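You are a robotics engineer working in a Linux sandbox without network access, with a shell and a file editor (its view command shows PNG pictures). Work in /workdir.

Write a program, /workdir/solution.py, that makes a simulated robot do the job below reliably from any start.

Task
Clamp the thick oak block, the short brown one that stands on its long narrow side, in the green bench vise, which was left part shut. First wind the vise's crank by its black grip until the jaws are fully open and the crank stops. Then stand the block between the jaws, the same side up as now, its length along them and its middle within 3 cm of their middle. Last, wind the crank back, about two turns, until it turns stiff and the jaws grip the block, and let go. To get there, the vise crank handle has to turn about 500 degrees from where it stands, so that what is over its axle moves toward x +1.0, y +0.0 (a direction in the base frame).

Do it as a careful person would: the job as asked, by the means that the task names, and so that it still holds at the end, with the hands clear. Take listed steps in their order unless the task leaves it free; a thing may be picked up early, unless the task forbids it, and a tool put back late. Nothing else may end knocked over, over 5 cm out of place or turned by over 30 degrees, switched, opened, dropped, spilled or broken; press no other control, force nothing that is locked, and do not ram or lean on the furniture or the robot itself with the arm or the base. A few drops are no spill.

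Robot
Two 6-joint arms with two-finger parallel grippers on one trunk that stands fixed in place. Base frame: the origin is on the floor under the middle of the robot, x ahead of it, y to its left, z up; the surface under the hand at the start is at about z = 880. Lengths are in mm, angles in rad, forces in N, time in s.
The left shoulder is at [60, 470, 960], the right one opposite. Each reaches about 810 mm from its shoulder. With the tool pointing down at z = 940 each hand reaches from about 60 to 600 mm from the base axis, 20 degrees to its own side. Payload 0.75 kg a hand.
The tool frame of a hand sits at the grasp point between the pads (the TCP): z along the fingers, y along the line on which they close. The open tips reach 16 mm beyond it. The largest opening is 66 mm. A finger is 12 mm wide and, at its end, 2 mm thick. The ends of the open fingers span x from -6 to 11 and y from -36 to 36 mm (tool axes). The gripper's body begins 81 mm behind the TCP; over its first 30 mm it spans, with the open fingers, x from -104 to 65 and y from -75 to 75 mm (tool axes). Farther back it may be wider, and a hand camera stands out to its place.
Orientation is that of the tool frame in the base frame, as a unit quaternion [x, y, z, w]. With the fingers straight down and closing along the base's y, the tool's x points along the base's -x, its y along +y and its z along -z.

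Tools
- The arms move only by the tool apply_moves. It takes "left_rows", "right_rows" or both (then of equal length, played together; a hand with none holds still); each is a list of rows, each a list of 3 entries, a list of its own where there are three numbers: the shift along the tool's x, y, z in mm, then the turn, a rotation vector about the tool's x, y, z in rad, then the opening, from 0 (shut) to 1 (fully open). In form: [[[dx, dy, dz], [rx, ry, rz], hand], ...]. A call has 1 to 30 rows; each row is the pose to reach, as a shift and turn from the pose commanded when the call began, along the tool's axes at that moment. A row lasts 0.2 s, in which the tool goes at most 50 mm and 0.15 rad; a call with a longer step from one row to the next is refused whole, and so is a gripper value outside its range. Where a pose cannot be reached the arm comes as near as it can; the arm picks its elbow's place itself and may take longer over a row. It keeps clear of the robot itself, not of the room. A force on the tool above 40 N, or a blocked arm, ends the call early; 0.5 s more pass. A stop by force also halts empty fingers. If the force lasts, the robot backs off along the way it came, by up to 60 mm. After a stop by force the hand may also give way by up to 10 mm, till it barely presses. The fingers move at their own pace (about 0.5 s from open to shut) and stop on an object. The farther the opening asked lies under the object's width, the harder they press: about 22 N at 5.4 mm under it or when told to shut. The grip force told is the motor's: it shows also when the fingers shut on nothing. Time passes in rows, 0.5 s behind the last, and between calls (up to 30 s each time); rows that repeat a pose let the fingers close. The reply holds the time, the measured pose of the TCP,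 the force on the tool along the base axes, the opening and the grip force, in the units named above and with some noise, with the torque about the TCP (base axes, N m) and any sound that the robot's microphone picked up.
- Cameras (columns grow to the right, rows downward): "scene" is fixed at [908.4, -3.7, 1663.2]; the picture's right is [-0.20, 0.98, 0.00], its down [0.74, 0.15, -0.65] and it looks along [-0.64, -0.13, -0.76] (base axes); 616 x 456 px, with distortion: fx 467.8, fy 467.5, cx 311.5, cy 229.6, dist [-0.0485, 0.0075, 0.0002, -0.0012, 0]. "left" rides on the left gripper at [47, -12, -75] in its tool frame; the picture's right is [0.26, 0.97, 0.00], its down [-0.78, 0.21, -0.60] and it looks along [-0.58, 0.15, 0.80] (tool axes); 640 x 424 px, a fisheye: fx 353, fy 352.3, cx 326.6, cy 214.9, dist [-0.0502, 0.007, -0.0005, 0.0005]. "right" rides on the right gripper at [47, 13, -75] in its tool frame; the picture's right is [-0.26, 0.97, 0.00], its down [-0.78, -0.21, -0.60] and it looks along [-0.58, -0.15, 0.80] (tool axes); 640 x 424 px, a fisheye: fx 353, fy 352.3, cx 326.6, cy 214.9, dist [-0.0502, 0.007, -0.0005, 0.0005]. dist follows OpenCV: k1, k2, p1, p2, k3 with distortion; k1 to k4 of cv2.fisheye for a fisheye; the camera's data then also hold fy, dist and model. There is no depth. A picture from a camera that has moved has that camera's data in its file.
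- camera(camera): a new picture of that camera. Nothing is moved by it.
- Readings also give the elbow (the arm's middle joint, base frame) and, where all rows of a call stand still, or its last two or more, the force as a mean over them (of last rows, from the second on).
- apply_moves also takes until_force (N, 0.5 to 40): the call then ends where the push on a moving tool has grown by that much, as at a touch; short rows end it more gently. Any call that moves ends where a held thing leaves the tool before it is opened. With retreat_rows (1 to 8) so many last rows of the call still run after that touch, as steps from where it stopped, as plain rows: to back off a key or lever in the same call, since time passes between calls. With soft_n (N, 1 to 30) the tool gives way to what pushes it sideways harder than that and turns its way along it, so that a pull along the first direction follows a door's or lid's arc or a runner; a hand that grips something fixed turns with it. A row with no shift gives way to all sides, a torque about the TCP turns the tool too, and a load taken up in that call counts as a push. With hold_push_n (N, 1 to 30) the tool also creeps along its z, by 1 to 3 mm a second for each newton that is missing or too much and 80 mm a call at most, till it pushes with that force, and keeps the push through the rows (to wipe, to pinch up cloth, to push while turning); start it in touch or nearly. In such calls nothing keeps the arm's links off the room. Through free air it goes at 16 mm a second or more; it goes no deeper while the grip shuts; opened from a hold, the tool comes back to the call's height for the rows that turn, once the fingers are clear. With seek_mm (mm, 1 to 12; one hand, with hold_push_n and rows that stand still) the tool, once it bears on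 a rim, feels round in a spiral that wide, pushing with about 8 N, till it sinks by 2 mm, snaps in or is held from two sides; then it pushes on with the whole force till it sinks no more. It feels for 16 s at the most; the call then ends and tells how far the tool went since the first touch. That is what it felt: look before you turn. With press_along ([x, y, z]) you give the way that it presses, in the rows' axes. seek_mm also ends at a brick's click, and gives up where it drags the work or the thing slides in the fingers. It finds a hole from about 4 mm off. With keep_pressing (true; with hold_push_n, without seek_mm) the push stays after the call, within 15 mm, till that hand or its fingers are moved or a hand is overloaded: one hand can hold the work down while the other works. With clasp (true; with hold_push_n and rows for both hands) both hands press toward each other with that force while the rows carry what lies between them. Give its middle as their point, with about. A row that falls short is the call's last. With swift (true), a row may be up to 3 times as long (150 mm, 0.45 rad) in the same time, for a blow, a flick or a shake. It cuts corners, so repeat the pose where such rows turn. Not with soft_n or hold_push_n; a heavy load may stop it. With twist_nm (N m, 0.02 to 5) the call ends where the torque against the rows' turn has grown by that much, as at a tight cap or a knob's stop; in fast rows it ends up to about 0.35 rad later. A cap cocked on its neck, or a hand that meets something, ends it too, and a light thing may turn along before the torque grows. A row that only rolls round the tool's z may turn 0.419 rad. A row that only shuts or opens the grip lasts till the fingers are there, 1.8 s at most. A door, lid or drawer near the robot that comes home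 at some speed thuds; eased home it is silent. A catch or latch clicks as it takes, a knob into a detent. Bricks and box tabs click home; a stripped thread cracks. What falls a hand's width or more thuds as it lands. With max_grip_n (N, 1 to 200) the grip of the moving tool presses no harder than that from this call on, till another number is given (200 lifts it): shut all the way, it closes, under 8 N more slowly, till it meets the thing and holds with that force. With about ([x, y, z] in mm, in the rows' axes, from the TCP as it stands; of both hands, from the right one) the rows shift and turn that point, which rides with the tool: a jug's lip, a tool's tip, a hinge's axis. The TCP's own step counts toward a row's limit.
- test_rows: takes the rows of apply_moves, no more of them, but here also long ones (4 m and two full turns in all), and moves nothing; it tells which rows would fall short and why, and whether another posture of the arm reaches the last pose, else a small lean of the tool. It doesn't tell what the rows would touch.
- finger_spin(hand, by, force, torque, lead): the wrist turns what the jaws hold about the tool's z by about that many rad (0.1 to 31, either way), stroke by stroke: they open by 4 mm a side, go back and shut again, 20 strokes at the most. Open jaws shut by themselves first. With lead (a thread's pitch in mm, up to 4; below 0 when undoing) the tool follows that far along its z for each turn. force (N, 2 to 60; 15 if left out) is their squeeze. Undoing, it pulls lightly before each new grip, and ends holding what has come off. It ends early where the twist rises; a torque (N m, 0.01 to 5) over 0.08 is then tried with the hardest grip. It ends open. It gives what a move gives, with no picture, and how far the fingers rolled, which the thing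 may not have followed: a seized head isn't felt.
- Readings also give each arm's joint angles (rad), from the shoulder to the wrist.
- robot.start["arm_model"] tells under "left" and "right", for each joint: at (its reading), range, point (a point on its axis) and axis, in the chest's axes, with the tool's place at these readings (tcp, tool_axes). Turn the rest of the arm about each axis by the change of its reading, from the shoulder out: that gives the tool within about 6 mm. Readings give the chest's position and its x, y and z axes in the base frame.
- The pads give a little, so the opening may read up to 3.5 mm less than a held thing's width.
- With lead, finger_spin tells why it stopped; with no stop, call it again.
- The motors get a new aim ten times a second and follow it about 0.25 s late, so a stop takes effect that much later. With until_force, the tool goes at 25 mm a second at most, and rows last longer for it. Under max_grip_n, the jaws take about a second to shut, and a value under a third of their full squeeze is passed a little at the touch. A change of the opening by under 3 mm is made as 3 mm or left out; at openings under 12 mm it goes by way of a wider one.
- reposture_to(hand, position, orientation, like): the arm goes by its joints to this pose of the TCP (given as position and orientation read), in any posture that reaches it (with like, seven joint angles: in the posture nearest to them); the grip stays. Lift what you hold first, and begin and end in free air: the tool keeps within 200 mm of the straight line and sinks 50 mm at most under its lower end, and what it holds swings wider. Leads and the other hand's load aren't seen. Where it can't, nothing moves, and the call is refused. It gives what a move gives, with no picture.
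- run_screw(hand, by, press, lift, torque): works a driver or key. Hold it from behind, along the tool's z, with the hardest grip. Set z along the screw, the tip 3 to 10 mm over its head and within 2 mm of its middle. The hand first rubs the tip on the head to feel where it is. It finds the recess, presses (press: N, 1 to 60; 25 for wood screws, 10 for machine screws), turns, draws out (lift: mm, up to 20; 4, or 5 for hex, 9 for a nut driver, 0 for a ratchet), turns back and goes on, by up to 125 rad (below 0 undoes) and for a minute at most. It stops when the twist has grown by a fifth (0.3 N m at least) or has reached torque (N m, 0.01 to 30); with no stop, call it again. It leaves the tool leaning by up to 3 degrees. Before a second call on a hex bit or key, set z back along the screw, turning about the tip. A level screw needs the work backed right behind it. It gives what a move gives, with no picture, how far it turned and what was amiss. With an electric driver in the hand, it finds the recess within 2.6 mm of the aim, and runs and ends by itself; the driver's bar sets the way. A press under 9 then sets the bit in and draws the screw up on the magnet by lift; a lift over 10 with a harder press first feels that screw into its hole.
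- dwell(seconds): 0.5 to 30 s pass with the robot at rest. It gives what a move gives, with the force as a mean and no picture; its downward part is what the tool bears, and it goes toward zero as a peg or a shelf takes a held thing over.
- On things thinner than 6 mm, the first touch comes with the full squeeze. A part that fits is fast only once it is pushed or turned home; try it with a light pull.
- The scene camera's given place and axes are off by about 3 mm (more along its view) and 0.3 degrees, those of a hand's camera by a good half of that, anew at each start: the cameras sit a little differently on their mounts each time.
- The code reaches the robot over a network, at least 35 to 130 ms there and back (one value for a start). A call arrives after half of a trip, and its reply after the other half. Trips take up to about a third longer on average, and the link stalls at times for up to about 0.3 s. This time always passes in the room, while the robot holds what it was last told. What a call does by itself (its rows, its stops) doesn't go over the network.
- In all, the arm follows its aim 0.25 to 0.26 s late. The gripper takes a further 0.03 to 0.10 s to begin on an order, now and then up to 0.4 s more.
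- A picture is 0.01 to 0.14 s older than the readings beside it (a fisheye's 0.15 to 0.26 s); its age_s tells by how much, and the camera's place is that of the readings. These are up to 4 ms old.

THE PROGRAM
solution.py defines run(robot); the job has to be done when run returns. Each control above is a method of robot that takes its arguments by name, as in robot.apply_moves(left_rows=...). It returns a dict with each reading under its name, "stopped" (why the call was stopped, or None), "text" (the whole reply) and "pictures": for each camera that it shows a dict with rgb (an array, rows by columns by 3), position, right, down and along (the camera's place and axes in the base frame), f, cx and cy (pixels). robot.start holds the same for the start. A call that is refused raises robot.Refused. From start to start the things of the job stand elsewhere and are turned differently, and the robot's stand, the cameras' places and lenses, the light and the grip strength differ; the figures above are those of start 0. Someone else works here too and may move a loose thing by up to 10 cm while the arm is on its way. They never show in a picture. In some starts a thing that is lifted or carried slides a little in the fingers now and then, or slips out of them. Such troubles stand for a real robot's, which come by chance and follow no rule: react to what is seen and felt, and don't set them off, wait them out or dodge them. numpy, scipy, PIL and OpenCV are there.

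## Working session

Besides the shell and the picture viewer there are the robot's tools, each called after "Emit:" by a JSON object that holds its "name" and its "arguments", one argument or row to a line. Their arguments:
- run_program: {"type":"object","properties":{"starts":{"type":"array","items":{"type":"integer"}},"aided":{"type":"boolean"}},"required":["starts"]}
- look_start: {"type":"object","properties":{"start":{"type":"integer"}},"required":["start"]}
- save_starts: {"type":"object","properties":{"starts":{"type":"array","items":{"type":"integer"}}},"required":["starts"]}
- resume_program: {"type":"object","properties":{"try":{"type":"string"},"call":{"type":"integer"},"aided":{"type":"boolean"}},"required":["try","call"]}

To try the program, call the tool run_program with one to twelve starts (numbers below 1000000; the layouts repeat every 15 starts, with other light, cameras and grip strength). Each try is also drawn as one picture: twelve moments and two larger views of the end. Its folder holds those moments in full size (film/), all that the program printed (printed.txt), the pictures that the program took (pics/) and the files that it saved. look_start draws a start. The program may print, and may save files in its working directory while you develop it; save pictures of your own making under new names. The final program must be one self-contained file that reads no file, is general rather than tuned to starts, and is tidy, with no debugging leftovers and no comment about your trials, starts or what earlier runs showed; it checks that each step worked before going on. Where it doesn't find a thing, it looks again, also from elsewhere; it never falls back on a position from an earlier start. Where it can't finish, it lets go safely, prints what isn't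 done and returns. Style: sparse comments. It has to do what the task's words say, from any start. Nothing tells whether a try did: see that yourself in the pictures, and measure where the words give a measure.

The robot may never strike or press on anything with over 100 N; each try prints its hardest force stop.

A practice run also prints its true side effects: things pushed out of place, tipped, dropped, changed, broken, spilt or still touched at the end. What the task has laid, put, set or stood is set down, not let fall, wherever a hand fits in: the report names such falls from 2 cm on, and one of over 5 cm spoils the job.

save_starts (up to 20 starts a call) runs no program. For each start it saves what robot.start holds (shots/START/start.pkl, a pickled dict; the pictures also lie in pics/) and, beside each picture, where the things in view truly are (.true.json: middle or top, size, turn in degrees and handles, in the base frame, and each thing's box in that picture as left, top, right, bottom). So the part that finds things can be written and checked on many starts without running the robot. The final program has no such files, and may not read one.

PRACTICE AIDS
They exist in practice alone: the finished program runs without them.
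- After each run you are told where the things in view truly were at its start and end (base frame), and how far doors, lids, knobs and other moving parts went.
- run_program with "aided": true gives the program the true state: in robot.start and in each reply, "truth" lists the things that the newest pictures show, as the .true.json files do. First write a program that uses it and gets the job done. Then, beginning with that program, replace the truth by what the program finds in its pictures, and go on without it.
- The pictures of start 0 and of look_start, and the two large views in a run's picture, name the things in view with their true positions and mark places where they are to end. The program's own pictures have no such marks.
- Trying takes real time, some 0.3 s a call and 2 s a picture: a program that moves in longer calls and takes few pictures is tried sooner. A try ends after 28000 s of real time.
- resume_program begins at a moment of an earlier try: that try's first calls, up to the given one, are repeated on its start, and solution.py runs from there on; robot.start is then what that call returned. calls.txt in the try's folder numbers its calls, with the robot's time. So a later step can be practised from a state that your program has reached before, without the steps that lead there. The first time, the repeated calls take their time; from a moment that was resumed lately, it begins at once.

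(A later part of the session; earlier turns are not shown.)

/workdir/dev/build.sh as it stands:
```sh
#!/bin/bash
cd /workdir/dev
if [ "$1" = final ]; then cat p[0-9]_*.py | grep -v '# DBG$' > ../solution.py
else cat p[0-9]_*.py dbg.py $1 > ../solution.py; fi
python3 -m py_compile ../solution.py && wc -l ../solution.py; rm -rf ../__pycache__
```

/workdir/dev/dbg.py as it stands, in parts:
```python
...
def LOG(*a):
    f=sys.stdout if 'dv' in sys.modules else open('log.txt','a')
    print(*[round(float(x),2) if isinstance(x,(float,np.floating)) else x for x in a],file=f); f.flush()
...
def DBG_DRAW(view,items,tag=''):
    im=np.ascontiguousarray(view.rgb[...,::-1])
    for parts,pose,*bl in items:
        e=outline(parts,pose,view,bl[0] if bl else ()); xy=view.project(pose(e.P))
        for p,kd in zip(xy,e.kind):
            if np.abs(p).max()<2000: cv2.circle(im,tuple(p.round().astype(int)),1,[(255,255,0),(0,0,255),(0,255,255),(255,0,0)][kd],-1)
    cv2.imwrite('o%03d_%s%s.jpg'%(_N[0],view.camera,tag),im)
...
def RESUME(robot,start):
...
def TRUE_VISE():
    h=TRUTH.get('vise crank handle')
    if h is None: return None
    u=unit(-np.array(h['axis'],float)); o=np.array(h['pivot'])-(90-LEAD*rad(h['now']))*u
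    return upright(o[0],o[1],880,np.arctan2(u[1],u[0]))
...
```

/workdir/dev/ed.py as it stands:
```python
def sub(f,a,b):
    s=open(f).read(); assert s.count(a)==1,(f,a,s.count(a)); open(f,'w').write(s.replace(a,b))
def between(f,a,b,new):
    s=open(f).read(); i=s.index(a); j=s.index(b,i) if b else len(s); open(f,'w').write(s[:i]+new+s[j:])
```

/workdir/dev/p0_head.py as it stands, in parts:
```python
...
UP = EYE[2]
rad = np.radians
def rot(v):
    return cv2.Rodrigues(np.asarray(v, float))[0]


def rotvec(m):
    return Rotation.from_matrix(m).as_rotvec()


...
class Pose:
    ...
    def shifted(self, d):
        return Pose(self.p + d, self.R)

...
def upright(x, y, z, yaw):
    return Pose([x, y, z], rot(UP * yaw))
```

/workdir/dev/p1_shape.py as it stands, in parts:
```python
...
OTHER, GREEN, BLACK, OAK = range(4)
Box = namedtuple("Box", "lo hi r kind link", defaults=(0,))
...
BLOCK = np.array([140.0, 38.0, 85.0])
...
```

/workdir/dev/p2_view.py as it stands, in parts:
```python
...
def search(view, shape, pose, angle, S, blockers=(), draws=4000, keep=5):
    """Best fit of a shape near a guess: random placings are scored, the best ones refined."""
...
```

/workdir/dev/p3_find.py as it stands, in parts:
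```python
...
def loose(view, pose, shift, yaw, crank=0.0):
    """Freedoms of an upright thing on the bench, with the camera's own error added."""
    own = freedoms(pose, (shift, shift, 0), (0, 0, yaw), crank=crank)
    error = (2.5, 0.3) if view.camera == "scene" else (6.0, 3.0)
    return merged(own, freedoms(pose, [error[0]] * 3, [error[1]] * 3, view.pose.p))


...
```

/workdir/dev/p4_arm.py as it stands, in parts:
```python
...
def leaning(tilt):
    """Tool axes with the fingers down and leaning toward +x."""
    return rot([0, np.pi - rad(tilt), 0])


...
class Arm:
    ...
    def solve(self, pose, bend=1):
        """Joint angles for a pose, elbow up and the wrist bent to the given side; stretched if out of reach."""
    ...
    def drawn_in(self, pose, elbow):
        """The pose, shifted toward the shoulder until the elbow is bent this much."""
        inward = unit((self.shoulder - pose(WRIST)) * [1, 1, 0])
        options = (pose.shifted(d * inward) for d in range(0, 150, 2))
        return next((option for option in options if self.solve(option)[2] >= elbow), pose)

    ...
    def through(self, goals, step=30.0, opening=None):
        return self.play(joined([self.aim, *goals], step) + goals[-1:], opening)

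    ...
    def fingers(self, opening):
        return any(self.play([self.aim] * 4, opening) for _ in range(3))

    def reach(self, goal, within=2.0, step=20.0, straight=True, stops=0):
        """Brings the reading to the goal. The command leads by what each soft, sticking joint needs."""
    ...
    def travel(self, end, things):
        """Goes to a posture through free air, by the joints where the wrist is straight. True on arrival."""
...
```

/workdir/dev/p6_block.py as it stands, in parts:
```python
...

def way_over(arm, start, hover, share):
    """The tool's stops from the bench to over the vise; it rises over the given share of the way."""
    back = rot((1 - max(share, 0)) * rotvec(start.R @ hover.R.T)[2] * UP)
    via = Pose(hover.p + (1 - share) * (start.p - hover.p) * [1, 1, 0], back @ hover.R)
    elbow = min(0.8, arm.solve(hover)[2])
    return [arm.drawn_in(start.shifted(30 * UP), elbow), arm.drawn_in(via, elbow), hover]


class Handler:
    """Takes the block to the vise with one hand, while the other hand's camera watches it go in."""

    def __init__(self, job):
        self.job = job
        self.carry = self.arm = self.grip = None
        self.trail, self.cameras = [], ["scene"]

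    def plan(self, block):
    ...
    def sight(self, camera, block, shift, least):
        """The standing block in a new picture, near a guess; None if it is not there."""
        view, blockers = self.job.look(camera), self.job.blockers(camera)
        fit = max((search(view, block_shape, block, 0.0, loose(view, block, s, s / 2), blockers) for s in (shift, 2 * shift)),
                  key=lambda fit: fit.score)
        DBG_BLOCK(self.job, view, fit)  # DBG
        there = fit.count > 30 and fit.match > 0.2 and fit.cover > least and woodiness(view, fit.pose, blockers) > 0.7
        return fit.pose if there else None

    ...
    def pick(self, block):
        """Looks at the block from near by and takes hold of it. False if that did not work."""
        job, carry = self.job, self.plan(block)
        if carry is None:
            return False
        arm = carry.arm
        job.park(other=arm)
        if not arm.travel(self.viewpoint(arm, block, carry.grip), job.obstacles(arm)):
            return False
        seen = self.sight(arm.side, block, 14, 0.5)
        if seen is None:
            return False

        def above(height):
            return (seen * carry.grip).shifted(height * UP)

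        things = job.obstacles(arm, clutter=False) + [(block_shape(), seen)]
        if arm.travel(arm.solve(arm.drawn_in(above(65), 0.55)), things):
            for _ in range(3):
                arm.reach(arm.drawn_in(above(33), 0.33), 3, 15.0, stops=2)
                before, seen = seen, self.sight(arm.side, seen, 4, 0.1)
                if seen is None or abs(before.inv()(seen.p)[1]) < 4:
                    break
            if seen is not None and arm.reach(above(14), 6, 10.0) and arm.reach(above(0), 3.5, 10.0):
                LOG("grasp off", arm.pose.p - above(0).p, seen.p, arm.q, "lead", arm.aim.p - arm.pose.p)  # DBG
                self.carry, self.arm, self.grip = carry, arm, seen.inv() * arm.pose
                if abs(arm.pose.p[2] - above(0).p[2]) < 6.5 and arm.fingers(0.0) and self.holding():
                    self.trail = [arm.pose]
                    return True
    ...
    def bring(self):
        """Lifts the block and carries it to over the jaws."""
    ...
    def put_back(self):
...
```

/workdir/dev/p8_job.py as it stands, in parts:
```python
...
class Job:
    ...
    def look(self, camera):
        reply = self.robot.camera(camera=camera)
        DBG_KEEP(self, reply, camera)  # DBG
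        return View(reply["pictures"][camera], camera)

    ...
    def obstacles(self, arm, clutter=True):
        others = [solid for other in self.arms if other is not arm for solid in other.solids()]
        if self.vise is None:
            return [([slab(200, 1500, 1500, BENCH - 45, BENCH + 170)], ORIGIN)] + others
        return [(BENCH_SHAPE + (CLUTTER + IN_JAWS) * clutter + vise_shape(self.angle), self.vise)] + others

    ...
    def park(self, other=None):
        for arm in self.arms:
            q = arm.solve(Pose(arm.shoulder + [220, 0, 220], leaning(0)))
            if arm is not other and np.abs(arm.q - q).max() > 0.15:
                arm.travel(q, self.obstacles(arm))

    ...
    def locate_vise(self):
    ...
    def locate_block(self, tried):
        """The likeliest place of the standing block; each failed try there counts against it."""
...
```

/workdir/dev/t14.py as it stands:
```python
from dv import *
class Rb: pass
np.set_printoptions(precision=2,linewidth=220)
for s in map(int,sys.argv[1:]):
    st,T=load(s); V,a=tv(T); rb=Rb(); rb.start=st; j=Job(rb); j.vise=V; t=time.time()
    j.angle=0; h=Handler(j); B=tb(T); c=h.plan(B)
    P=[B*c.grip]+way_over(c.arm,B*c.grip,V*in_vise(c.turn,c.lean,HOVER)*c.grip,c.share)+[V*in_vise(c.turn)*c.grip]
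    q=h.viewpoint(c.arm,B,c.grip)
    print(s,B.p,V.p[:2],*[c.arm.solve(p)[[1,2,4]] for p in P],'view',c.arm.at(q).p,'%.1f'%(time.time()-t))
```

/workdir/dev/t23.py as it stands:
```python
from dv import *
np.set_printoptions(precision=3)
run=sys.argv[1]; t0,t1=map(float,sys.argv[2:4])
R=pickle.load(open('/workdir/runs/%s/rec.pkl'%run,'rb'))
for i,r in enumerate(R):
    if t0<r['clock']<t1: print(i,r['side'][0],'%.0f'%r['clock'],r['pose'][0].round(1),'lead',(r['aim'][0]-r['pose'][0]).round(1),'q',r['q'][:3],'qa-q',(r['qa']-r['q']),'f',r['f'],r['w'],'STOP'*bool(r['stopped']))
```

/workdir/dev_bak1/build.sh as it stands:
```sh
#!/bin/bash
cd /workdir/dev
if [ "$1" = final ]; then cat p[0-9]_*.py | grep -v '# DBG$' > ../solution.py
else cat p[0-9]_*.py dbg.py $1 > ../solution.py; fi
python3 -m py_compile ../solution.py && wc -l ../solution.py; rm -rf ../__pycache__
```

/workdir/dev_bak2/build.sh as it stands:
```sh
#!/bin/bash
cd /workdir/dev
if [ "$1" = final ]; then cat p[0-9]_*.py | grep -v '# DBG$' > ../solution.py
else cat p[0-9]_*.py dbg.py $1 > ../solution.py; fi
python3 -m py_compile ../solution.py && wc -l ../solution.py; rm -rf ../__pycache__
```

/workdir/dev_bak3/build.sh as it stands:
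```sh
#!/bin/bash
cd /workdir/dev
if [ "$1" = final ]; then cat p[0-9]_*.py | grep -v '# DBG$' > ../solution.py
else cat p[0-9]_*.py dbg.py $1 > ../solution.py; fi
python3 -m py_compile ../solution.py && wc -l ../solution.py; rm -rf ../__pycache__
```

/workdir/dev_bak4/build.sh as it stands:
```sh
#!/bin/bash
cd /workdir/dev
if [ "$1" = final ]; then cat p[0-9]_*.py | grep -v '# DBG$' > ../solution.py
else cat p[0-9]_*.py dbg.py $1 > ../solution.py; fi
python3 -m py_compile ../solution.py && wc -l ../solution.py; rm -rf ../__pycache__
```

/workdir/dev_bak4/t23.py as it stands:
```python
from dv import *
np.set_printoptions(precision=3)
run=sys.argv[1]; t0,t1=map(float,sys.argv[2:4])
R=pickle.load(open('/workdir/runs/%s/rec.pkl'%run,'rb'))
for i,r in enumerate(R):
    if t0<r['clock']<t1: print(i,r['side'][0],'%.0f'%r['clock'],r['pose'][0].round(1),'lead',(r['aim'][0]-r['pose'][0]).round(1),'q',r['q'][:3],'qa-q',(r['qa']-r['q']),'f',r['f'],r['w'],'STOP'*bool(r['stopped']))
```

```bash
cd /workdir/dev; python3 - <<'E'
from ed import *
between('p6_block.py','def way_over(','class Handler','''def way_over(arm, start, hover, share):
    """The tool's stops from the bench to over the vise; it rises, level, over the given share of the way."""
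    turn = rot(max(share, 0) * rotvec(hover.R @ start.R.T)[2] * UP)
    via = Pose(hover.p + (1 - share) * (start.p - hover.p) * [1, 1, 0], turn @ start.R)
    elbow = min(0.8, arm.solve(hover)[2])
    return [arm.drawn_in(start.shifted(30 * UP), elbow), arm.drawn_in(via, elbow), hover]


''')
sub('p6_block.py',"fit.count > 30 and fit.match > 0.2 and fit.cover > least and","fit.count > 30 and fit.cover + 2 * fit.match > least and")
sub('p6_block.py',"self.sight(arm.side, block, 14, 0.5)","self.sight(arm.side, block, 14, 1.75)")
sub('p6_block.py',"self.sight(arm.side, seen, 4, 0.1)","self.sight(arm.side, seen, 4, 0.7)")
E
OMP_NUM_THREADS=1 python3 t14.py 0 1 2 3 4 5 6 7 8 9 10 11 12 13 14 | cut -c1-190
cat > x4.py <<'E'
def run(robot):
    job=Job(robot); job.locate_vise(); h=job.handler
    B=job.locate_block([])
    if not h.pick(B):
        B=job.locate_block([])
        if not h.pick(B): print('no pick'); return
    ok=h.bring(); print('carried',ok,h.arm.width)
    h.put_back(); job.park(); job.look('scene')
    print(TRUTH.get('oak corner block'))
E
./build.sh x4.py
```

```text
plan merit,side,tilt,turn,lean,share,ease,gap 0.79 right 25.0 -1.57 0 0.4 0.43 25 0.23
0 [ 605.  -222.   922.5] [ 370.   -194.67] [0.63 1.04 1.1 ] [0.62 0.95 1.19] [0.35 0.94 1.48] [-0.    1.43  1.43] [-0.    1.71  1.17] view [ 543.8  -211.86 1051.33] 2.2
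plan merit,side,tilt,turn,lean,share,ease,gap 0.59 left 50.0 -1.57 5 0 0.28 25 5.0
1 [670.  298.  922.5] [399.75 123.25] [0.92 0.68 1.34] [0.8  0.8  1.34] [0.55 0.8  1.51] [0.51 0.87 1.88] [0.56 1.06 1.78] view [ 550.22  291.55 1055.98] 2.0
plan merit,side,tilt,turn,lean,share,ease,gap 0.74 right 50.0 -1.57 0 0.2 0.39 25 2.2
2 [ 710.  -237.   922.5] [ 370.   -194.67] [0.77 0.95 0.67] [0.76 0.88 0.75] [0.51 0.88 1.01] [-0.14  1.76  1.15] [-0.09  1.99  0.97] view [ 552.29 -271.45 1055.46] 2.0
plan merit,side,tilt,turn,lean,share,ease,gap 0.67 right 10.0 -1.57 0 0 0.43 20.93 0.12
3 [ 517.  -362.   922.5] [ 370.   -294.67] [0.3  1.52 1.15] [0.28 1.45 1.24] [0.32 0.94 1.71] [-0.09  1.48  1.6 ] [-0.1   1.77  1.33] view [ 479.89 -347.82 1100.61] 1.8
plan merit,side,tilt,turn,lean,share,ease,gap 0.7 left 15.0 -1.57 10 0 0.35 25 10.0
4 [560.  267.  922.5] [399.75 123.25] [0.62 1.02 1.43] [0.62 0.92 1.53] [0.42 0.81 1.83] [0.33 0.95 1.72] [0.48 0.99 1.7 ] view [ 518.99  243.7  1059.91] 2.1
plan merit,side,tilt,turn,lean,share,ease,gap 0.76 right 40.0 -1.57 0 0.4 0.43 25 0.64
5 [ 674.  -245.   922.5] [ 370.   -244.67] [0.7  1.01 0.82] [0.68 0.93 0.9 ] [0.24 1.2  1.11] [-0.23  1.77  1.18] [-0.2   2.02  0.95] view [ 566.56 -255.71 1050.86] 2.2
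plan merit,side,tilt,turn,lean,share,ease,gap 0.76 right 40.0 -1.57 0 0.4 0.46 25 0.91
6 [ 673.  -257.   922.5] [ 370.   -194.67] [0.67 1.06 0.79] [0.66 0.98 0.88] [0.27 1.17 1.13] [-0.1   1.64  1.24] [-0.07  1.88  1.01] view [ 570.79 -264.74 1051.22] 1.9
plan merit,side,tilt,turn,lean,share,ease,gap 0.79 right 25.0 -1.57 0 0.4 0.45 25 0.25
7 [ 602.  -231.   922.5] [ 370.   -194.67] [0.6  1.09 1.07] [0.59 1.01 1.16] [0.33 0.97 1.47] [-0.    1.43  1.43] [-0.    1.71  1.17] view [ 540.41 -220.55 1050.9 ] 2.0
plan merit,side,tilt,turn,lean,share,ease,gap 0.79 right 15.0 -1.57 0 0 0.41 25 0.16
8 [ 534.  -333.   922.5] [ 370.   -294.67] [0.33 1.49 1.07] [0.31 1.42 1.17] [0.35 0.91 1.63] [-0.14  1.55  1.52] [-0.15  1.84  1.24] view [ 495.53 -322.75 1059.79] 1.7
plan merit,side,tilt,turn,lean,share,ease,gap 0.77 right 35.0 -1.57 0 0.4 0.43 25 0.46
9 [ 638.  -211.   922.5] [ 370.   -194.67] [0.67 1.02 0.93] [0.66 0.94 1.02] [0.32 1.06 1.28] [-0.07  1.57  1.29] [-0.05  1.83  1.06] view [ 532.61 -229.95 1055.63] 1.8
plan merit,side,tilt,turn,lean,share,ease,gap 0.74 right 50.0 -1.57 0 0.4 0.46 25 0.63
10 [ 663.  -176.   922.5] [ 420.   -144.67] [0.72 1.05 0.72] [0.7  0.98 0.78] [0.39 1.06 1.05] [0.09 1.5  1.14] [0.13 1.72 0.96] view [ 543.68 -168.25 1067.87] 1.8
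plan merit,side,tilt,turn,lean,share,ease,gap 0.67 left 30.0 -1.57 10 0 0.35 25 10.0
11 [602.  257.  922.5] [399.75 123.25] [0.76 0.82 1.44] [0.72 0.8  1.49] [0.46 0.81 1.72] [0.37 0.97 1.74] [0.5  1.01 1.73] view [ 522.32  251.07 1059.91] 2.0
plan merit,side,tilt,turn,lean,share,ease,gap 0.77 right 35.0 -1.57 0 0.4 0.45 25 0.48
12 [ 664.  -274.   922.5] [ 420.   -194.67] [0.66 1.05 0.88] [0.64 0.97 0.97] [0.36 1.   1.26] [0.04 1.45 1.26] [0.05 1.71 1.02] view [ 557.88 -285.62 1055.65] 1.8
plan merit,side,tilt,turn,lean,share,ease,gap 0.74 right 55.0 -1.57 0 0.2 0.4 25 2.48
13 [ 714.  -218.   922.5] [ 370.   -194.67] [0.8  0.96 0.61] [0.78 0.89 0.67] [0.5  0.93 0.91] [-0.15  1.82  1.12] [-0.09  2.04  0.96] view [ 563.91 -250.11 1051.25] 2.8
plan merit,side,tilt,turn,lean,share,ease,gap 0.52 left 55.0 -1.57 10 0 0.26 25 10.0
14 [668.  282.  922.5] [469.75 123.25] [0.95 0.67 1.35] [0.85 0.76 1.36] [0.61 0.75 1.51] [0.62 0.75 1.78] [0.75 0.77 1.78] view [ 552.38  269.46 1050.97] 1.5
1480 ../solution.py
```

Emit:
{"name": "run_program", "arguments": {
  "starts": [44,48],
  "aided": true
}}

```text
start 44: the program ran to its end; ended at 63 s after 31 calls; force stops 1, the hardest at 40 N; side effects: vise block tipped; picture: runs/017_start44/film.png
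truly, at the start (base frame, mm): vise crank handle middle [366.0, 211.0, 925.0], turned to 500.0 degrees (shut 0.0, open 2880.0); oak corner block middle [668.0, 282.0, 922.0], turned 45.0 degrees; vise jaws top [476.0, 118.0, 960.0], turned -135.0 degrees; vise sliding jaw middle [456.0, 138.0, 960.0], slid to 8.3 (shut 0.0, open 48.0)
truly, at the end (base frame, mm): vise crank handle middle [366.0, 211.0, 925.0], turned to 500.0 degrees (shut 0.0, open 2880.0); oak corner block middle [698.0, 261.0, 899.0], turned 31.0 degrees; vise jaws top [476.0, 118.0, 960.0], turned -135.0 degrees; vise sliding jaw middle [456.0, 138.0, 960.0], slid to 8.3 (shut 0.0, open 48.0)
truly, parts that move: vise crank handle turns from 0 (shut) to 2880 (open) degrees: 500 at the start, 500 to 500 on the way, 500 at the end; vise sliding jaw slides from 0 (shut) to 48 (open) mm: 8.3 at the start, 8.3 to 8.3 on the way, 8.3 at the end
carried True 37.5
{'name': 'oak corner block', 'centre': [698.0, 261.0, 899.0], 'size': [140.0, 38.0, 85.0], 'yaw': 31.0, 'tilt': 90, 'foot_top_z': [880.0, 918.0]}

start 48: the program ran to its end; ended at 68 s after 43 calls; force stops 0; side effects: none; picture: runs/017_start48/film.png
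truly, at the start (base frame, mm): vise crank handle middle [358.0, -159.0, 925.0], turned to 500.0 degrees (shut 0.0, open 2880.0); oak corner block middle [517.0, -362.0, 922.0], turned 0.0 degrees; vise jaws top [370.0, -303.0, 960.0], turned 180.0 degrees; vise sliding jaw middle [370.0, -275.0, 960.0], slid to 8.3 (shut 0.0, open 48.0); wood glue bottle middle [370.0, -770.0, 962.0], turned 160.0 degrees; cedar shim middle [670.0, -460.0, 883.0], turned -2.0 degrees; cedar shim middle [670.0, -510.0, 883.0], turned 3.0 degrees
truly, at the end (base frame, mm): vise crank handle middle [358.0, -159.0, 925.0], turned to 500.0 degrees (shut 0.0, open 2880.0); oak corner block middle [519.0, -365.0, 922.0], turned 0.0 degrees; vise jaws top [370.0, -303.0, 960.0], turned 180.0 degrees; vise sliding jaw middle [370.0, -275.0, 960.0], slid to 8.3 (shut 0.0, open 48.0); wood glue bottle middle [370.0, -770.0, 962.0], turned 160.0 degrees
truly, parts that move: vise crank handle turns from 0 (shut) to 2880 (open) degrees: 500 at the start, 500 to 500 on the way, 500 at the end; vise sliding jaw slides from 0 (shut) to 48 (open) mm: 8.3 at the start, 8.3 to 8.3 on the way, 8.3 at the end
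carried True 37.7
{'name': 'oak corner block', 'centre': [519.0, -365.0, 922.0], 'size': [140.0, 38.0, 85.0], 'yaw': 0.0, 'tilt': 0, 'foot_top_z': [880.0, 965.0]}
```

```bash
cd /workdir/dev; sed -n '/^grasp off/,$p' ../runs/017_start44/log.txt | cut -c1-220;  python3 t23.py 017_start44 40 62 | cut -c1-200
```

```text
grasp off [-0.1 -0.2 -2.5] [664.4 284.7 917. ] [ 0.5  1.   0.6 -0.9  1.4  1.5] lead [-1.7 -0.8 -0.7]
left REPLY ['stopped in row 6 (left hand): the force on the tool passed its limit at 40 N (the readings are from after the stop); the commanded pose is now the measured one']
fold [ 0.5  1.   0.6 -0.9  1.5  1.4] [-9.   2.7 12.5] [-14.    7.7  -1.6]
carry [0.3 0.5 0.4] [-2.1  0.7 29.2] [ 0.5  0.8  0.8 -0.9  1.4  1.5] [ 28.1 -16.5  -5.4] 37.5 [651.0, 293.0, 954.0]
carry [-2.8 -0.8  1.2] [-5.1  4.8 25.1] [ 0.6  0.6  0.8 -0.9  1.5  1.3] [ 28.1 -16.    4.8] 37.5 [603.0, 320.0, 1093.0]
carry [-0.7 -0.2 -3. ] [5.2 0.4 2.7] [ 1.   0.6  0.8 -1.   1.8  1.7] [-4.2  4.3 -0.8] 37.5 [464.0, 126.0, 1088.0]
PUT BACK 37.5
left REPLY ['stopped in row 13 (left hand): the held thing left the tool; the commanded pose is now the measured one']
13 l 42 [ 609.   323.6 1101.6] lead [-1.9  3.7 20. ] q [0.539 0.63  0.752] qa-q [-0.004 -0.014 -0.04   0.002  0.016 -0.023] f [ 2.1 -2.7 -5.3] 37.5 
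14 l 43 [ 605.9  324.3 1112.4] lead [-6.2  3.7 24.9] q [0.541 0.609 0.756] qa-q [ 0.001 -0.033 -0.023 -0.004  0.015 -0.01 ] f [ 22.  -11.6   0.9] 37.5 
15 l 44 [ 601.5  320.3 1116.1] lead [-6.8  5.4 24.5] q [0.555 0.597 0.77 ] qa-q [-0.001 -0.038 -0.012 -0.002  0.012 -0.01 ] f [ 29.3 -16.7   5.3] 37.5 
16 l 47 [ 644.1  299.  1010.2] lead [0. 0. 0.] q [0.548 0.785 0.796] qa-q [ 0.001  0.002 -0.003  0.001  0.003  0.   ] f [-15.    9.1  -5.1] 0.0 STOP
17 l 49 [644.8 296.6 989.2] lead [ 1.6  0.3 -9.2] q [0.548 0.812 0.805] qa-q [-0.001  0.026 -0.018  0.003  0.008 -0.009] f [-16.9   9.9  -0.5] 0.0 
18 l 50 [647.8 297.9 977.7] lead [ 0.4  0.8 -7. ] q [0.543 0.845 0.78 ] qa-q [-0.001  0.017 -0.01   0.001  0.005 -0.001] f [-24.8  15.6  -4.2] 0.0 
19 l 51 [665.6 287.2 971.1] lead [-0.2 -0.8 -8.5] q [0.543 1.    0.506] qa-q [ 0.002  0.018 -0.008 -0.     0.003  0.003] f [-27.7  17.7  -3.3] 0.0 
20 l 52 [665.2 287.4 970. ] lead [  0.2  -1.  -12.4] q [0.545 0.998 0.513] qa-q [ 0.     0.018  0.006 -0.002 -0.006  0.009] f [ 3.7 -3.4  5.4] 0.0 
21 l 54 [665.2 287.3 967.3] lead [ 0.2 -0.9 -9.7] q [0.545 1.002 0.513] qa-q [ 0.     0.014  0.006 -0.002 -0.006  0.004] f [ 4.5 -3.6  4.7] 65.7 
22 l 55 [663.4 288.6 977.5] lead [-0.9 -0.3 13. ] q [0.543 1.011 0.463] qa-q [ 0.002 -0.012 -0.021  0.001  0.011 -0.012] f [ 22.4 -13.7   1.1] 65.7 
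23 l 56 [662.1 289.5 994. ] lead [-1.7 -0.1 18.8] q [0.543 1.012 0.403] qa-q [ 0.002 -0.034  0.006  0.002 -0.002  0.003] f [-0.4  1.2 -6.9] 65.7 
24 l 58 [ 658.2  291.7 1026.5] lead [-4.   1.3 22.2] q [0.543 0.983 0.353] qa-q [ 0.001 -0.033 -0.01   0.003  0.011 -0.004] f [ 2.8 -0.3 -8.1] 65.7 
25 l 59 [ 658.1  291.8 1027.6] lead [-3.9  1.2 21.1] q [0.543 0.983 0.351] qa-q [ 0.001 -0.033 -0.008  0.003  0.01  -0.004] f [ 2.4 -0.7 -7.3] 65.7 
```

```bash
cd /workdir/dev; cat > x5.py <<'E'
def state(tag,arm):
    b=TRUTH['oak corner block']; LOG(tag,arm.pose.p,'lead',arm.aim.p-arm.pose.p,'F',arm.force,'w',arm.width,'block',b['centre'],b['yaw'],b['tilt'])
def run(robot):
    job=Job(robot); R=job.arms[1]; TRUTH.update({t['name']:t for t in robot.start['truth']}); job.vise=TRUE_VISE(); job.park()
    b=np.array(TRUTH['oak corner block']['centre'])
    ax=leaning(10)
    R.travel(R.solve(Pose(b+[0,-90,120],ax)),job.obstacles(R))
    R.fingers(0.0)
    R.reach(Pose(b+[0,-50,42],ax)); state('low',R)
    for y in (-30,-15,0,15): R.reach(Pose(b+[0,y,42],ax),3,5.0); state('push',R)
    R.reach(Pose(b+[0,0,130],ax)); R.fingers(1.0); job.look('scene'); state('end',R)
E
./build.sh x5.py
```

```text
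1482 ../solution.py
```

Emit:
{"name": "run_program", "arguments": {
  "starts": [3],
  "aided": true
}}

```text
start 3: the program ran to its end; ended at 45 s after 33 calls; force stops 0; side effects: vise block tipped; picture: runs/018_start3/film.png
truly, at the start (base frame, mm): vise crank handle middle [358.0, -159.0, 925.0], turned to 500.0 degrees (shut 0.0, open 2880.0); oak corner block middle [517.0, -362.0, 922.0], turned 0.0 degrees; vise jaws top [370.0, -303.0, 960.0], turned 180.0 degrees; vise sliding jaw middle [370.0, -275.0, 960.0], slid to 8.3 (shut 0.0, open 48.0)
truly, at the end (base frame, mm): vise crank handle middle [358.0, -159.0, 925.0], turned to 500.0 degrees (shut 0.0, open 2880.0); oak corner block middle [518.0, -299.0, 899.0], turned -2.0 degrees; vise sliding jaw middle [370.0, -275.0, 960.0], slid to 8.3 (shut 0.0, open 48.0); cedar shim middle [670.0, -460.0, 883.0], turned -2.0 degrees; cedar shim middle [670.0, -510.0, 883.0], turned 3.0 degrees; countertop sample middle [650.0, -680.0, 940.0], turned 180.0 degrees
truly, parts that move: vise crank handle turns from 0 (shut) to 2880 (open) degrees: 500 at the start, 500 to 500 on the way, 500 at the end; vise sliding jaw slides from 0 (shut) to 48 (open) mm: 8.3 at the start, 8.3 to 8.3 on the way, 8.3 at the end
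```

```bash
cd /workdir/dev; cat > x6.py <<'E'
def state(tag,arm):
    b=TRUTH['oak corner block']; LOG(tag,arm.pose(TIP),'lead',arm.aim.p-arm.pose.p,'F',arm.force,'w',arm.width,'block',b['centre'],b['yaw'],b['tilt'],b['foot_top_z'])
TIP=np.array([2.5,33,16.])
def lying_shape(_=0): return [Box(-BLOCK[[0,2,1]]/2,BLOCK[[0,2,1]]/2,0,OAK)]
def see(job,R,B):
    view=job.look('right'); fit=search(view,lying_shape,B,0.0,loose(view,B,6,3))
    DBG_DRAW(view,[(lying_shape(),fit.pose)]); LOG('seen',fit.match,fit.cover,fit.pose.p-B.p,np.degrees(rotvec(fit.pose.R@B.R.T))); return fit.pose
def run(robot):
    job=RESUME(robot,3); R=job.arms[1]; job.look('scene'); job.vise=TRUE_VISE()
    b=TRUTH['oak corner block']; B=upright(*b['centre'],rad(b['yaw']))
    ax=rot([-rad(20),0,0])@leaning(10)
    def tip(y,z): return Pose(np.array([0,y,z-19])-ax@TIP,ax)
    R.travel(R.solve(B*tip(55,130).shifted([-30,0,0])),job.obstacles(R,False))
    S=see(job,R,B)
    R.reach(S*tip(55,60)); R.reach(S*tip(55,22),2,10.); state('low',R)
    R.reach(S*tip(43,22),2,5.); state('touch',R)
    for k in range(1,9):
        R.through([R.aim.shifted(S.R@[0,-4,3])]); state('push',R)
    R.reach(S*tip(55,130)); job.look('scene'); state('end',R)
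E
./build.sh x6.py; tail -3 ../runs/018_start3/calls.txt
```

```text
1490 ../solution.py
31 43.2 s apply_moves
32 45.0 s apply_moves
33 45.1 s camera
```

Emit:
{"name": "resume_program", "arguments": {
  "try": "018_start3",
  "call": 33,
  "aided": true
}}

```text
start 3: the program ran to its end; ended at 74 s after 26 calls; force stops 0; side effects: vise block tipped; picture: runs/019_start3/film.png
truly, at the start (base frame, mm): vise crank handle middle [358.0, -159.0, 925.0], turned to 500.0 degrees (shut 0.0, open 2880.0); oak corner block middle [517.0, -362.0, 922.0], turned 0.0 degrees; vise jaws top [370.0, -303.0, 960.0], turned 180.0 degrees; vise sliding jaw middle [370.0, -275.0, 960.0], slid to 8.3 (shut 0.0, open 48.0)
truly, at the end (base frame, mm): vise crank handle middle [358.0, -159.0, 925.0], turned to 500.0 degrees (shut 0.0, open 2880.0); oak corner block middle [517.0, -318.0, 899.0], turned -1.0 degrees; vise sliding jaw middle [370.0, -275.0, 960.0], slid to 8.3 (shut 0.0, open 48.0); cedar shim middle [670.0, -460.0, 883.0], turned -2.0 degrees; cedar shim middle [670.0, -510.0, 883.0], turned 3.0 degrees
truly, parts that move: vise crank handle turns from 0 (shut) to 2880 (open) degrees: 500 at the start, 500 to 500 on the way, 500 at the end; vise sliding jaw slides from 0 (shut) to 48 (open) mm: 8.3 at the start, 8.3 to 8.3 on the way, 8.3 at the end
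```

```bash
cd /workdir/dev; cat ../runs/019_start3/log.txt | cut -c1-200
```

```text
seen 0.49 1.02 [ 6.2 -7.8  7.7] [-2.7 -2.2 -2.5]
low [ 529.5 -251.8  906.1] lead [ 1.6 -2.8 -0. ] F [0.5 0.5 5. ] w 65.9 block [518.0, -299.0, 899.0] -2.0 90 [880.0, 918.0]
touch [ 527.4 -265.5  907.7] lead [ 2.1  2.1 18.8] F [ 0.1 -1.  -5.6] w 65.9 block [517.0, -311.0, 899.0] -1.0 90 [880.0, 918.0]
push [ 527.  -265.2  909.8] lead [ 1.9 -2.1 19.9] F [ 7.5  6.3 -5.3] w 65.9 block [517.0, -311.0, 899.0] -1.0 90 [880.0, 918.0]
push [ 528.5 -267.4  914.8] lead [ 0.2 -3.5 18.3] F [16.1 10.7 -2.5] w 65.9 block [517.0, -311.0, 899.0] -1.0 90 [880.0, 918.0]
push [ 528.2 -269.8  917.7] lead [-0.1 -4.9 18.7] F [16.8 12.1 -1.4] w 65.9 block [517.0, -314.0, 899.0] -1.0 90 [880.0, 918.0]
push [ 527.6 -273.   921.5] lead [ 0.1 -5.5 18. ] F [17.  11.3 -0.7] w 65.9 block [517.0, -317.0, 899.0] -1.0 90 [880.0, 918.0]
push [ 527.8 -279.3  924.5] lead [-0.4 -3.1 18.1] F [14.3  9.7 -1. ] w 65.9 block [517.0, -318.0, 899.0] -1.0 90 [880.0, 918.0]
push [ 527.3 -282.5  928. ] lead [-0.3 -3.7 17.9] F [17.8 10.2 -0.4] w 65.9 block [517.0, -318.0, 899.0] -1.0 90 [880.0, 918.0]
push [ 527.2 -286.3  931.4] lead [-0.7 -3.7 17.6] F [15.6  7.7 -0.8] w 65.9 block [517.0, -318.0, 899.0] -1.0 90 [880.0, 918.0]
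push [ 527.5 -289.9  934.5] lead [-1.4 -4.  17.7] F [17.3  9.4 -1.3] w 65.9 block [517.0, -318.0, 899.0] -1.0 90 [880.0, 918.0]
end [ 525.5 -247.2 1015.4] lead [-0.5  1.   3. ] F [-20.2 -14.   -9. ] w 65.9 block [517.0, -318.0, 899.0] -1.0 90 [880.0, 918.0]
```

```bash
cd /workdir/dev; cat > x6.py <<'E'
def state(tag,arm):
    b=TRUTH['oak corner block']; LOG(tag,arm.pose(TIP),'lead',arm.aim.p-arm.pose.p,'F',arm.force,'w',arm.width,'block',b['centre'],b['yaw'],b['tilt'],b['foot_top_z'])
TIP=np.array([2.5,0,16.])
def lying_shape(_=0): return [Box(-BLOCK[[0,2,1]]/2,BLOCK[[0,2,1]]/2,0,OAK)]
def see(job,R,B):
    view=job.look('right'); fit=search(view,lying_shape,B,0.0,loose(view,B,6,3))
    DBG_DRAW(view,[(lying_shape(),fit.pose)]); LOG('seen',fit.match,fit.cover,fit.pose.p-B.p,np.degrees(rotvec(fit.pose.R@B.R.T))); return fit.pose
def run(robot):
    job=RESUME(robot,3); R=job.arms[1]; job.look('scene'); job.vise=TRUE_VISE()
    b=TRUTH['oak corner block']; B=upright(*b['centre'],rad(b['yaw']))
    ax=rot([rad(25),0,0])@leaning(5)
    def tip(y,z): return Pose(np.array([0,y-42.5,z-19])-ax@TIP,ax)
    R.travel(R.solve(B*tip(0,130).shifted([-30,-30,0])),job.obstacles(R,False))
    S=see(job,R,B)
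    R.reach(S*tip(7,60)); S=see(job,R,S); R.fingers(0.0); R.reach(S*tip(7,45),1.5,10.); state('low',R)
    LOG('edge',S([0,-42.5,19]))
    for k in range(7):
        R.through([R.aim.shifted(-5*UP)]); state('down',R)
    job.look('right')
    for k in range(10):
        R.through([R.aim.shifted(S.R@[0,-5,0])]); state('push',R)
    R.through([R.aim.shifted(S.R@[0,-25,10])]); state('away',R)
    R.reach(S*tip(-60,130)); job.look('scene'); state('end',R)
E
./build.sh x6.py
```

```text
1494 ../solution.py
```

Emit:
{"name": "resume_program", "arguments": {
  "try": "018_start3",
  "call": 33,
  "aided": true
}}

```text
start 3: the program ran to its end; ended at 77 s after 30 calls; force stops 0; side effects: none; picture: runs/020_start3/film.png
truly, at the start (base frame, mm): vise crank handle middle [358.0, -159.0, 925.0], turned to 500.0 degrees (shut 0.0, open 2880.0); oak corner block middle [517.0, -362.0, 922.0], turned 0.0 degrees; vise jaws top [370.0, -303.0, 960.0], turned 180.0 degrees; vise sliding jaw middle [370.0, -275.0, 960.0], slid to 8.3 (shut 0.0, open 48.0)
truly, at the end (base frame, mm): vise crank handle middle [358.0, -159.0, 925.0], turned to 500.0 degrees (shut 0.0, open 2880.0); oak corner block middle [517.0, -346.0, 922.0], turned -6.0 degrees; vise sliding jaw middle [370.0, -275.0, 960.0], slid to 8.3 (shut 0.0, open 48.0); cedar shim middle [670.0, -460.0, 883.0], turned -2.0 degrees; cedar shim middle [670.0, -510.0, 883.0], turned 3.0 degrees; countertop sample middle [650.0, -680.0, 940.0], turned 180.0 degrees
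truly, parts that move: vise crank handle turns from 0 (shut) to 2880 (open) degrees: 500 at the start, 500 to 500 on the way, 500 at the end; vise sliding jaw slides from 0 (shut) to 48 (open) mm: 8.3 at the start, 8.3 to 8.3 on the way, 8.3 at the end
```

```bash
cd /workdir/dev; cat ../runs/020_start3/log.txt | cut -c1-200
```

```text
seen 0.43 1.17 [ -6.2  -7.8 -14. ] [-2.5  2.1 -0.9]
seen 0.45 1.06 [0.9 5.7 3.4] [-0.8 -1.9  0.3]
low [ 512.4 -334.9  915.9] lead [-0.3  0.7  0.9] F [ 4.2 -0.9  4.2] w 0.0 block [518.0, -299.0, 899.0] -2.0 90 [880.0, 918.0]
edge [ 510.8 -342.4  909.8]
down [ 512.6 -334.6  913.5] lead [-0.5  0.4 -1.7] F [ 2.5 -1.4  7.6] w 0.0 block [518.0, -299.0, 899.0] -2.0 90 [880.0, 918.0]
down [ 513.2 -334.2  913.1] lead [-1.   0.1 -6.3] F [ 6.2 -1.7 14.6] w 0.0 block [518.0, -299.0, 899.0] -2.0 90 [880.0, 918.0]
down [ 514.2 -333.7  913.4] lead [ -1.9  -0.4 -11.6] F [ 3.3 -2.5 18.5] w 0.0 block [518.0, -299.0, 899.0] -2.0 90 [880.0, 918.0]
down [ 515.  -332.9  913.3] lead [ -2.5  -1.1 -16.4] F [ 2.9 -3.  24.3] w 0.0 block [518.0, -299.0, 899.0] -2.0 90 [880.0, 918.0]
down [ 516.  -332.3  913.2] lead [ -3.4  -1.6 -21.3] F [ 1.6 -4.  28.7] w 0.0 block [518.0, -299.0, 899.0] -2.0 90 [880.0, 918.0]
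down [ 516.2 -332.2  913. ] lead [ -3.5  -1.7 -26.1] F [ 1.  -4.6 30.9] w 0.0 block [518.0, -299.0, 899.0] -2.0 90 [880.0, 918.0]
down [ 517.4 -331.4  913.1] lead [ -4.5  -2.4 -31.2] F [-1.6 -4.9 36.5] w 0.0 block [518.0, -299.0, 899.0] -2.0 90 [880.0, 918.0]
push [ 517.3 -331.3  913.1] lead [ -4.6  -7.4 -30.9] F [-2.1 -2.8 34.6] w 0.0 block [518.0, -299.0, 899.0] -2.0 90 [880.0, 918.0]
push [ 517.1 -331.3  913.1] lead [ -4.7 -12.3 -30.6] F [ 0.6  1.6 32.3] w 0.0 block [518.0, -299.0, 899.0] -2.0 90 [880.0, 918.0]
push [ 517.  -331.4  913.1] lead [ -4.8 -17.2 -30.3] F [ 1.6  5.3 29.8] w 0.0 block [518.0, -299.0, 899.0] -2.0 90 [880.0, 918.0]
push [ 517.  -331.5  913.1] lead [ -5.  -21.9 -29.9] F [ 3.3  8.9 27.3] w 0.0 block [518.0, -299.0, 899.0] -2.0 90 [880.0, 918.0]
push [ 517.  -333.1  913.2] lead [ -5.3 -25.2 -29.7] F [ 4.9 11.6 29.8] w 0.0 block [518.0, -300.0, 901.0] -2.0 87 [880.0, 922.0]
push [ 516.9 -363.8  901.6] lead [ -5.6  -0.1 -18. ] F [ 2.7 -0.3  7.4] w 0.0 block [517.0, -329.0, 926.0] -3.0 32 [880.0, 972.0]
push [ 511.7 -367.   884.8] lead [-1.1 -2.1 -1. ] F [ 3.4 -0.3  3.8] w 0.0 block [517.0, -346.0, 922.0] -6.0 0 [880.0, 965.0]
push [ 511.7 -371.8  884.3] lead [-1.3 -2.3 -0.3] F [3.3 1.1 2.8] w 0.0 block [517.0, -346.0, 922.0] -6.0 0 [880.0, 965.0]
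push [ 511.5 -377.1  883.5] lead [-1.5 -2.   0.8] F [3.5 0.4 2.8] w 0.0 block [517.0, -346.0, 922.0] -6.0 0 [880.0, 965.0]
push [ 510.9 -381.9  883. ] lead [-1.1 -2.2  1.6] F [3.3 1.6 1.4] w 0.0 block [517.0, -346.0, 922.0] -6.0 0 [880.0, 965.0]
away [ 505.4 -404.8  883.9] lead [ 2.9 -3.5 12.2] F [-5.2  1.4 -5.6] w 0.0 block [517.0, -346.0, 922.0] -6.0 0 [880.0, 965.0]
end [ 508.  -398.6 1004.6] lead [-0.7  1.9 17.6] F [ 0.8  0.7 -7.8] w 0.0 block [517.0, -346.0, 922.0] -6.0 0 [880.0, 965.0]
```

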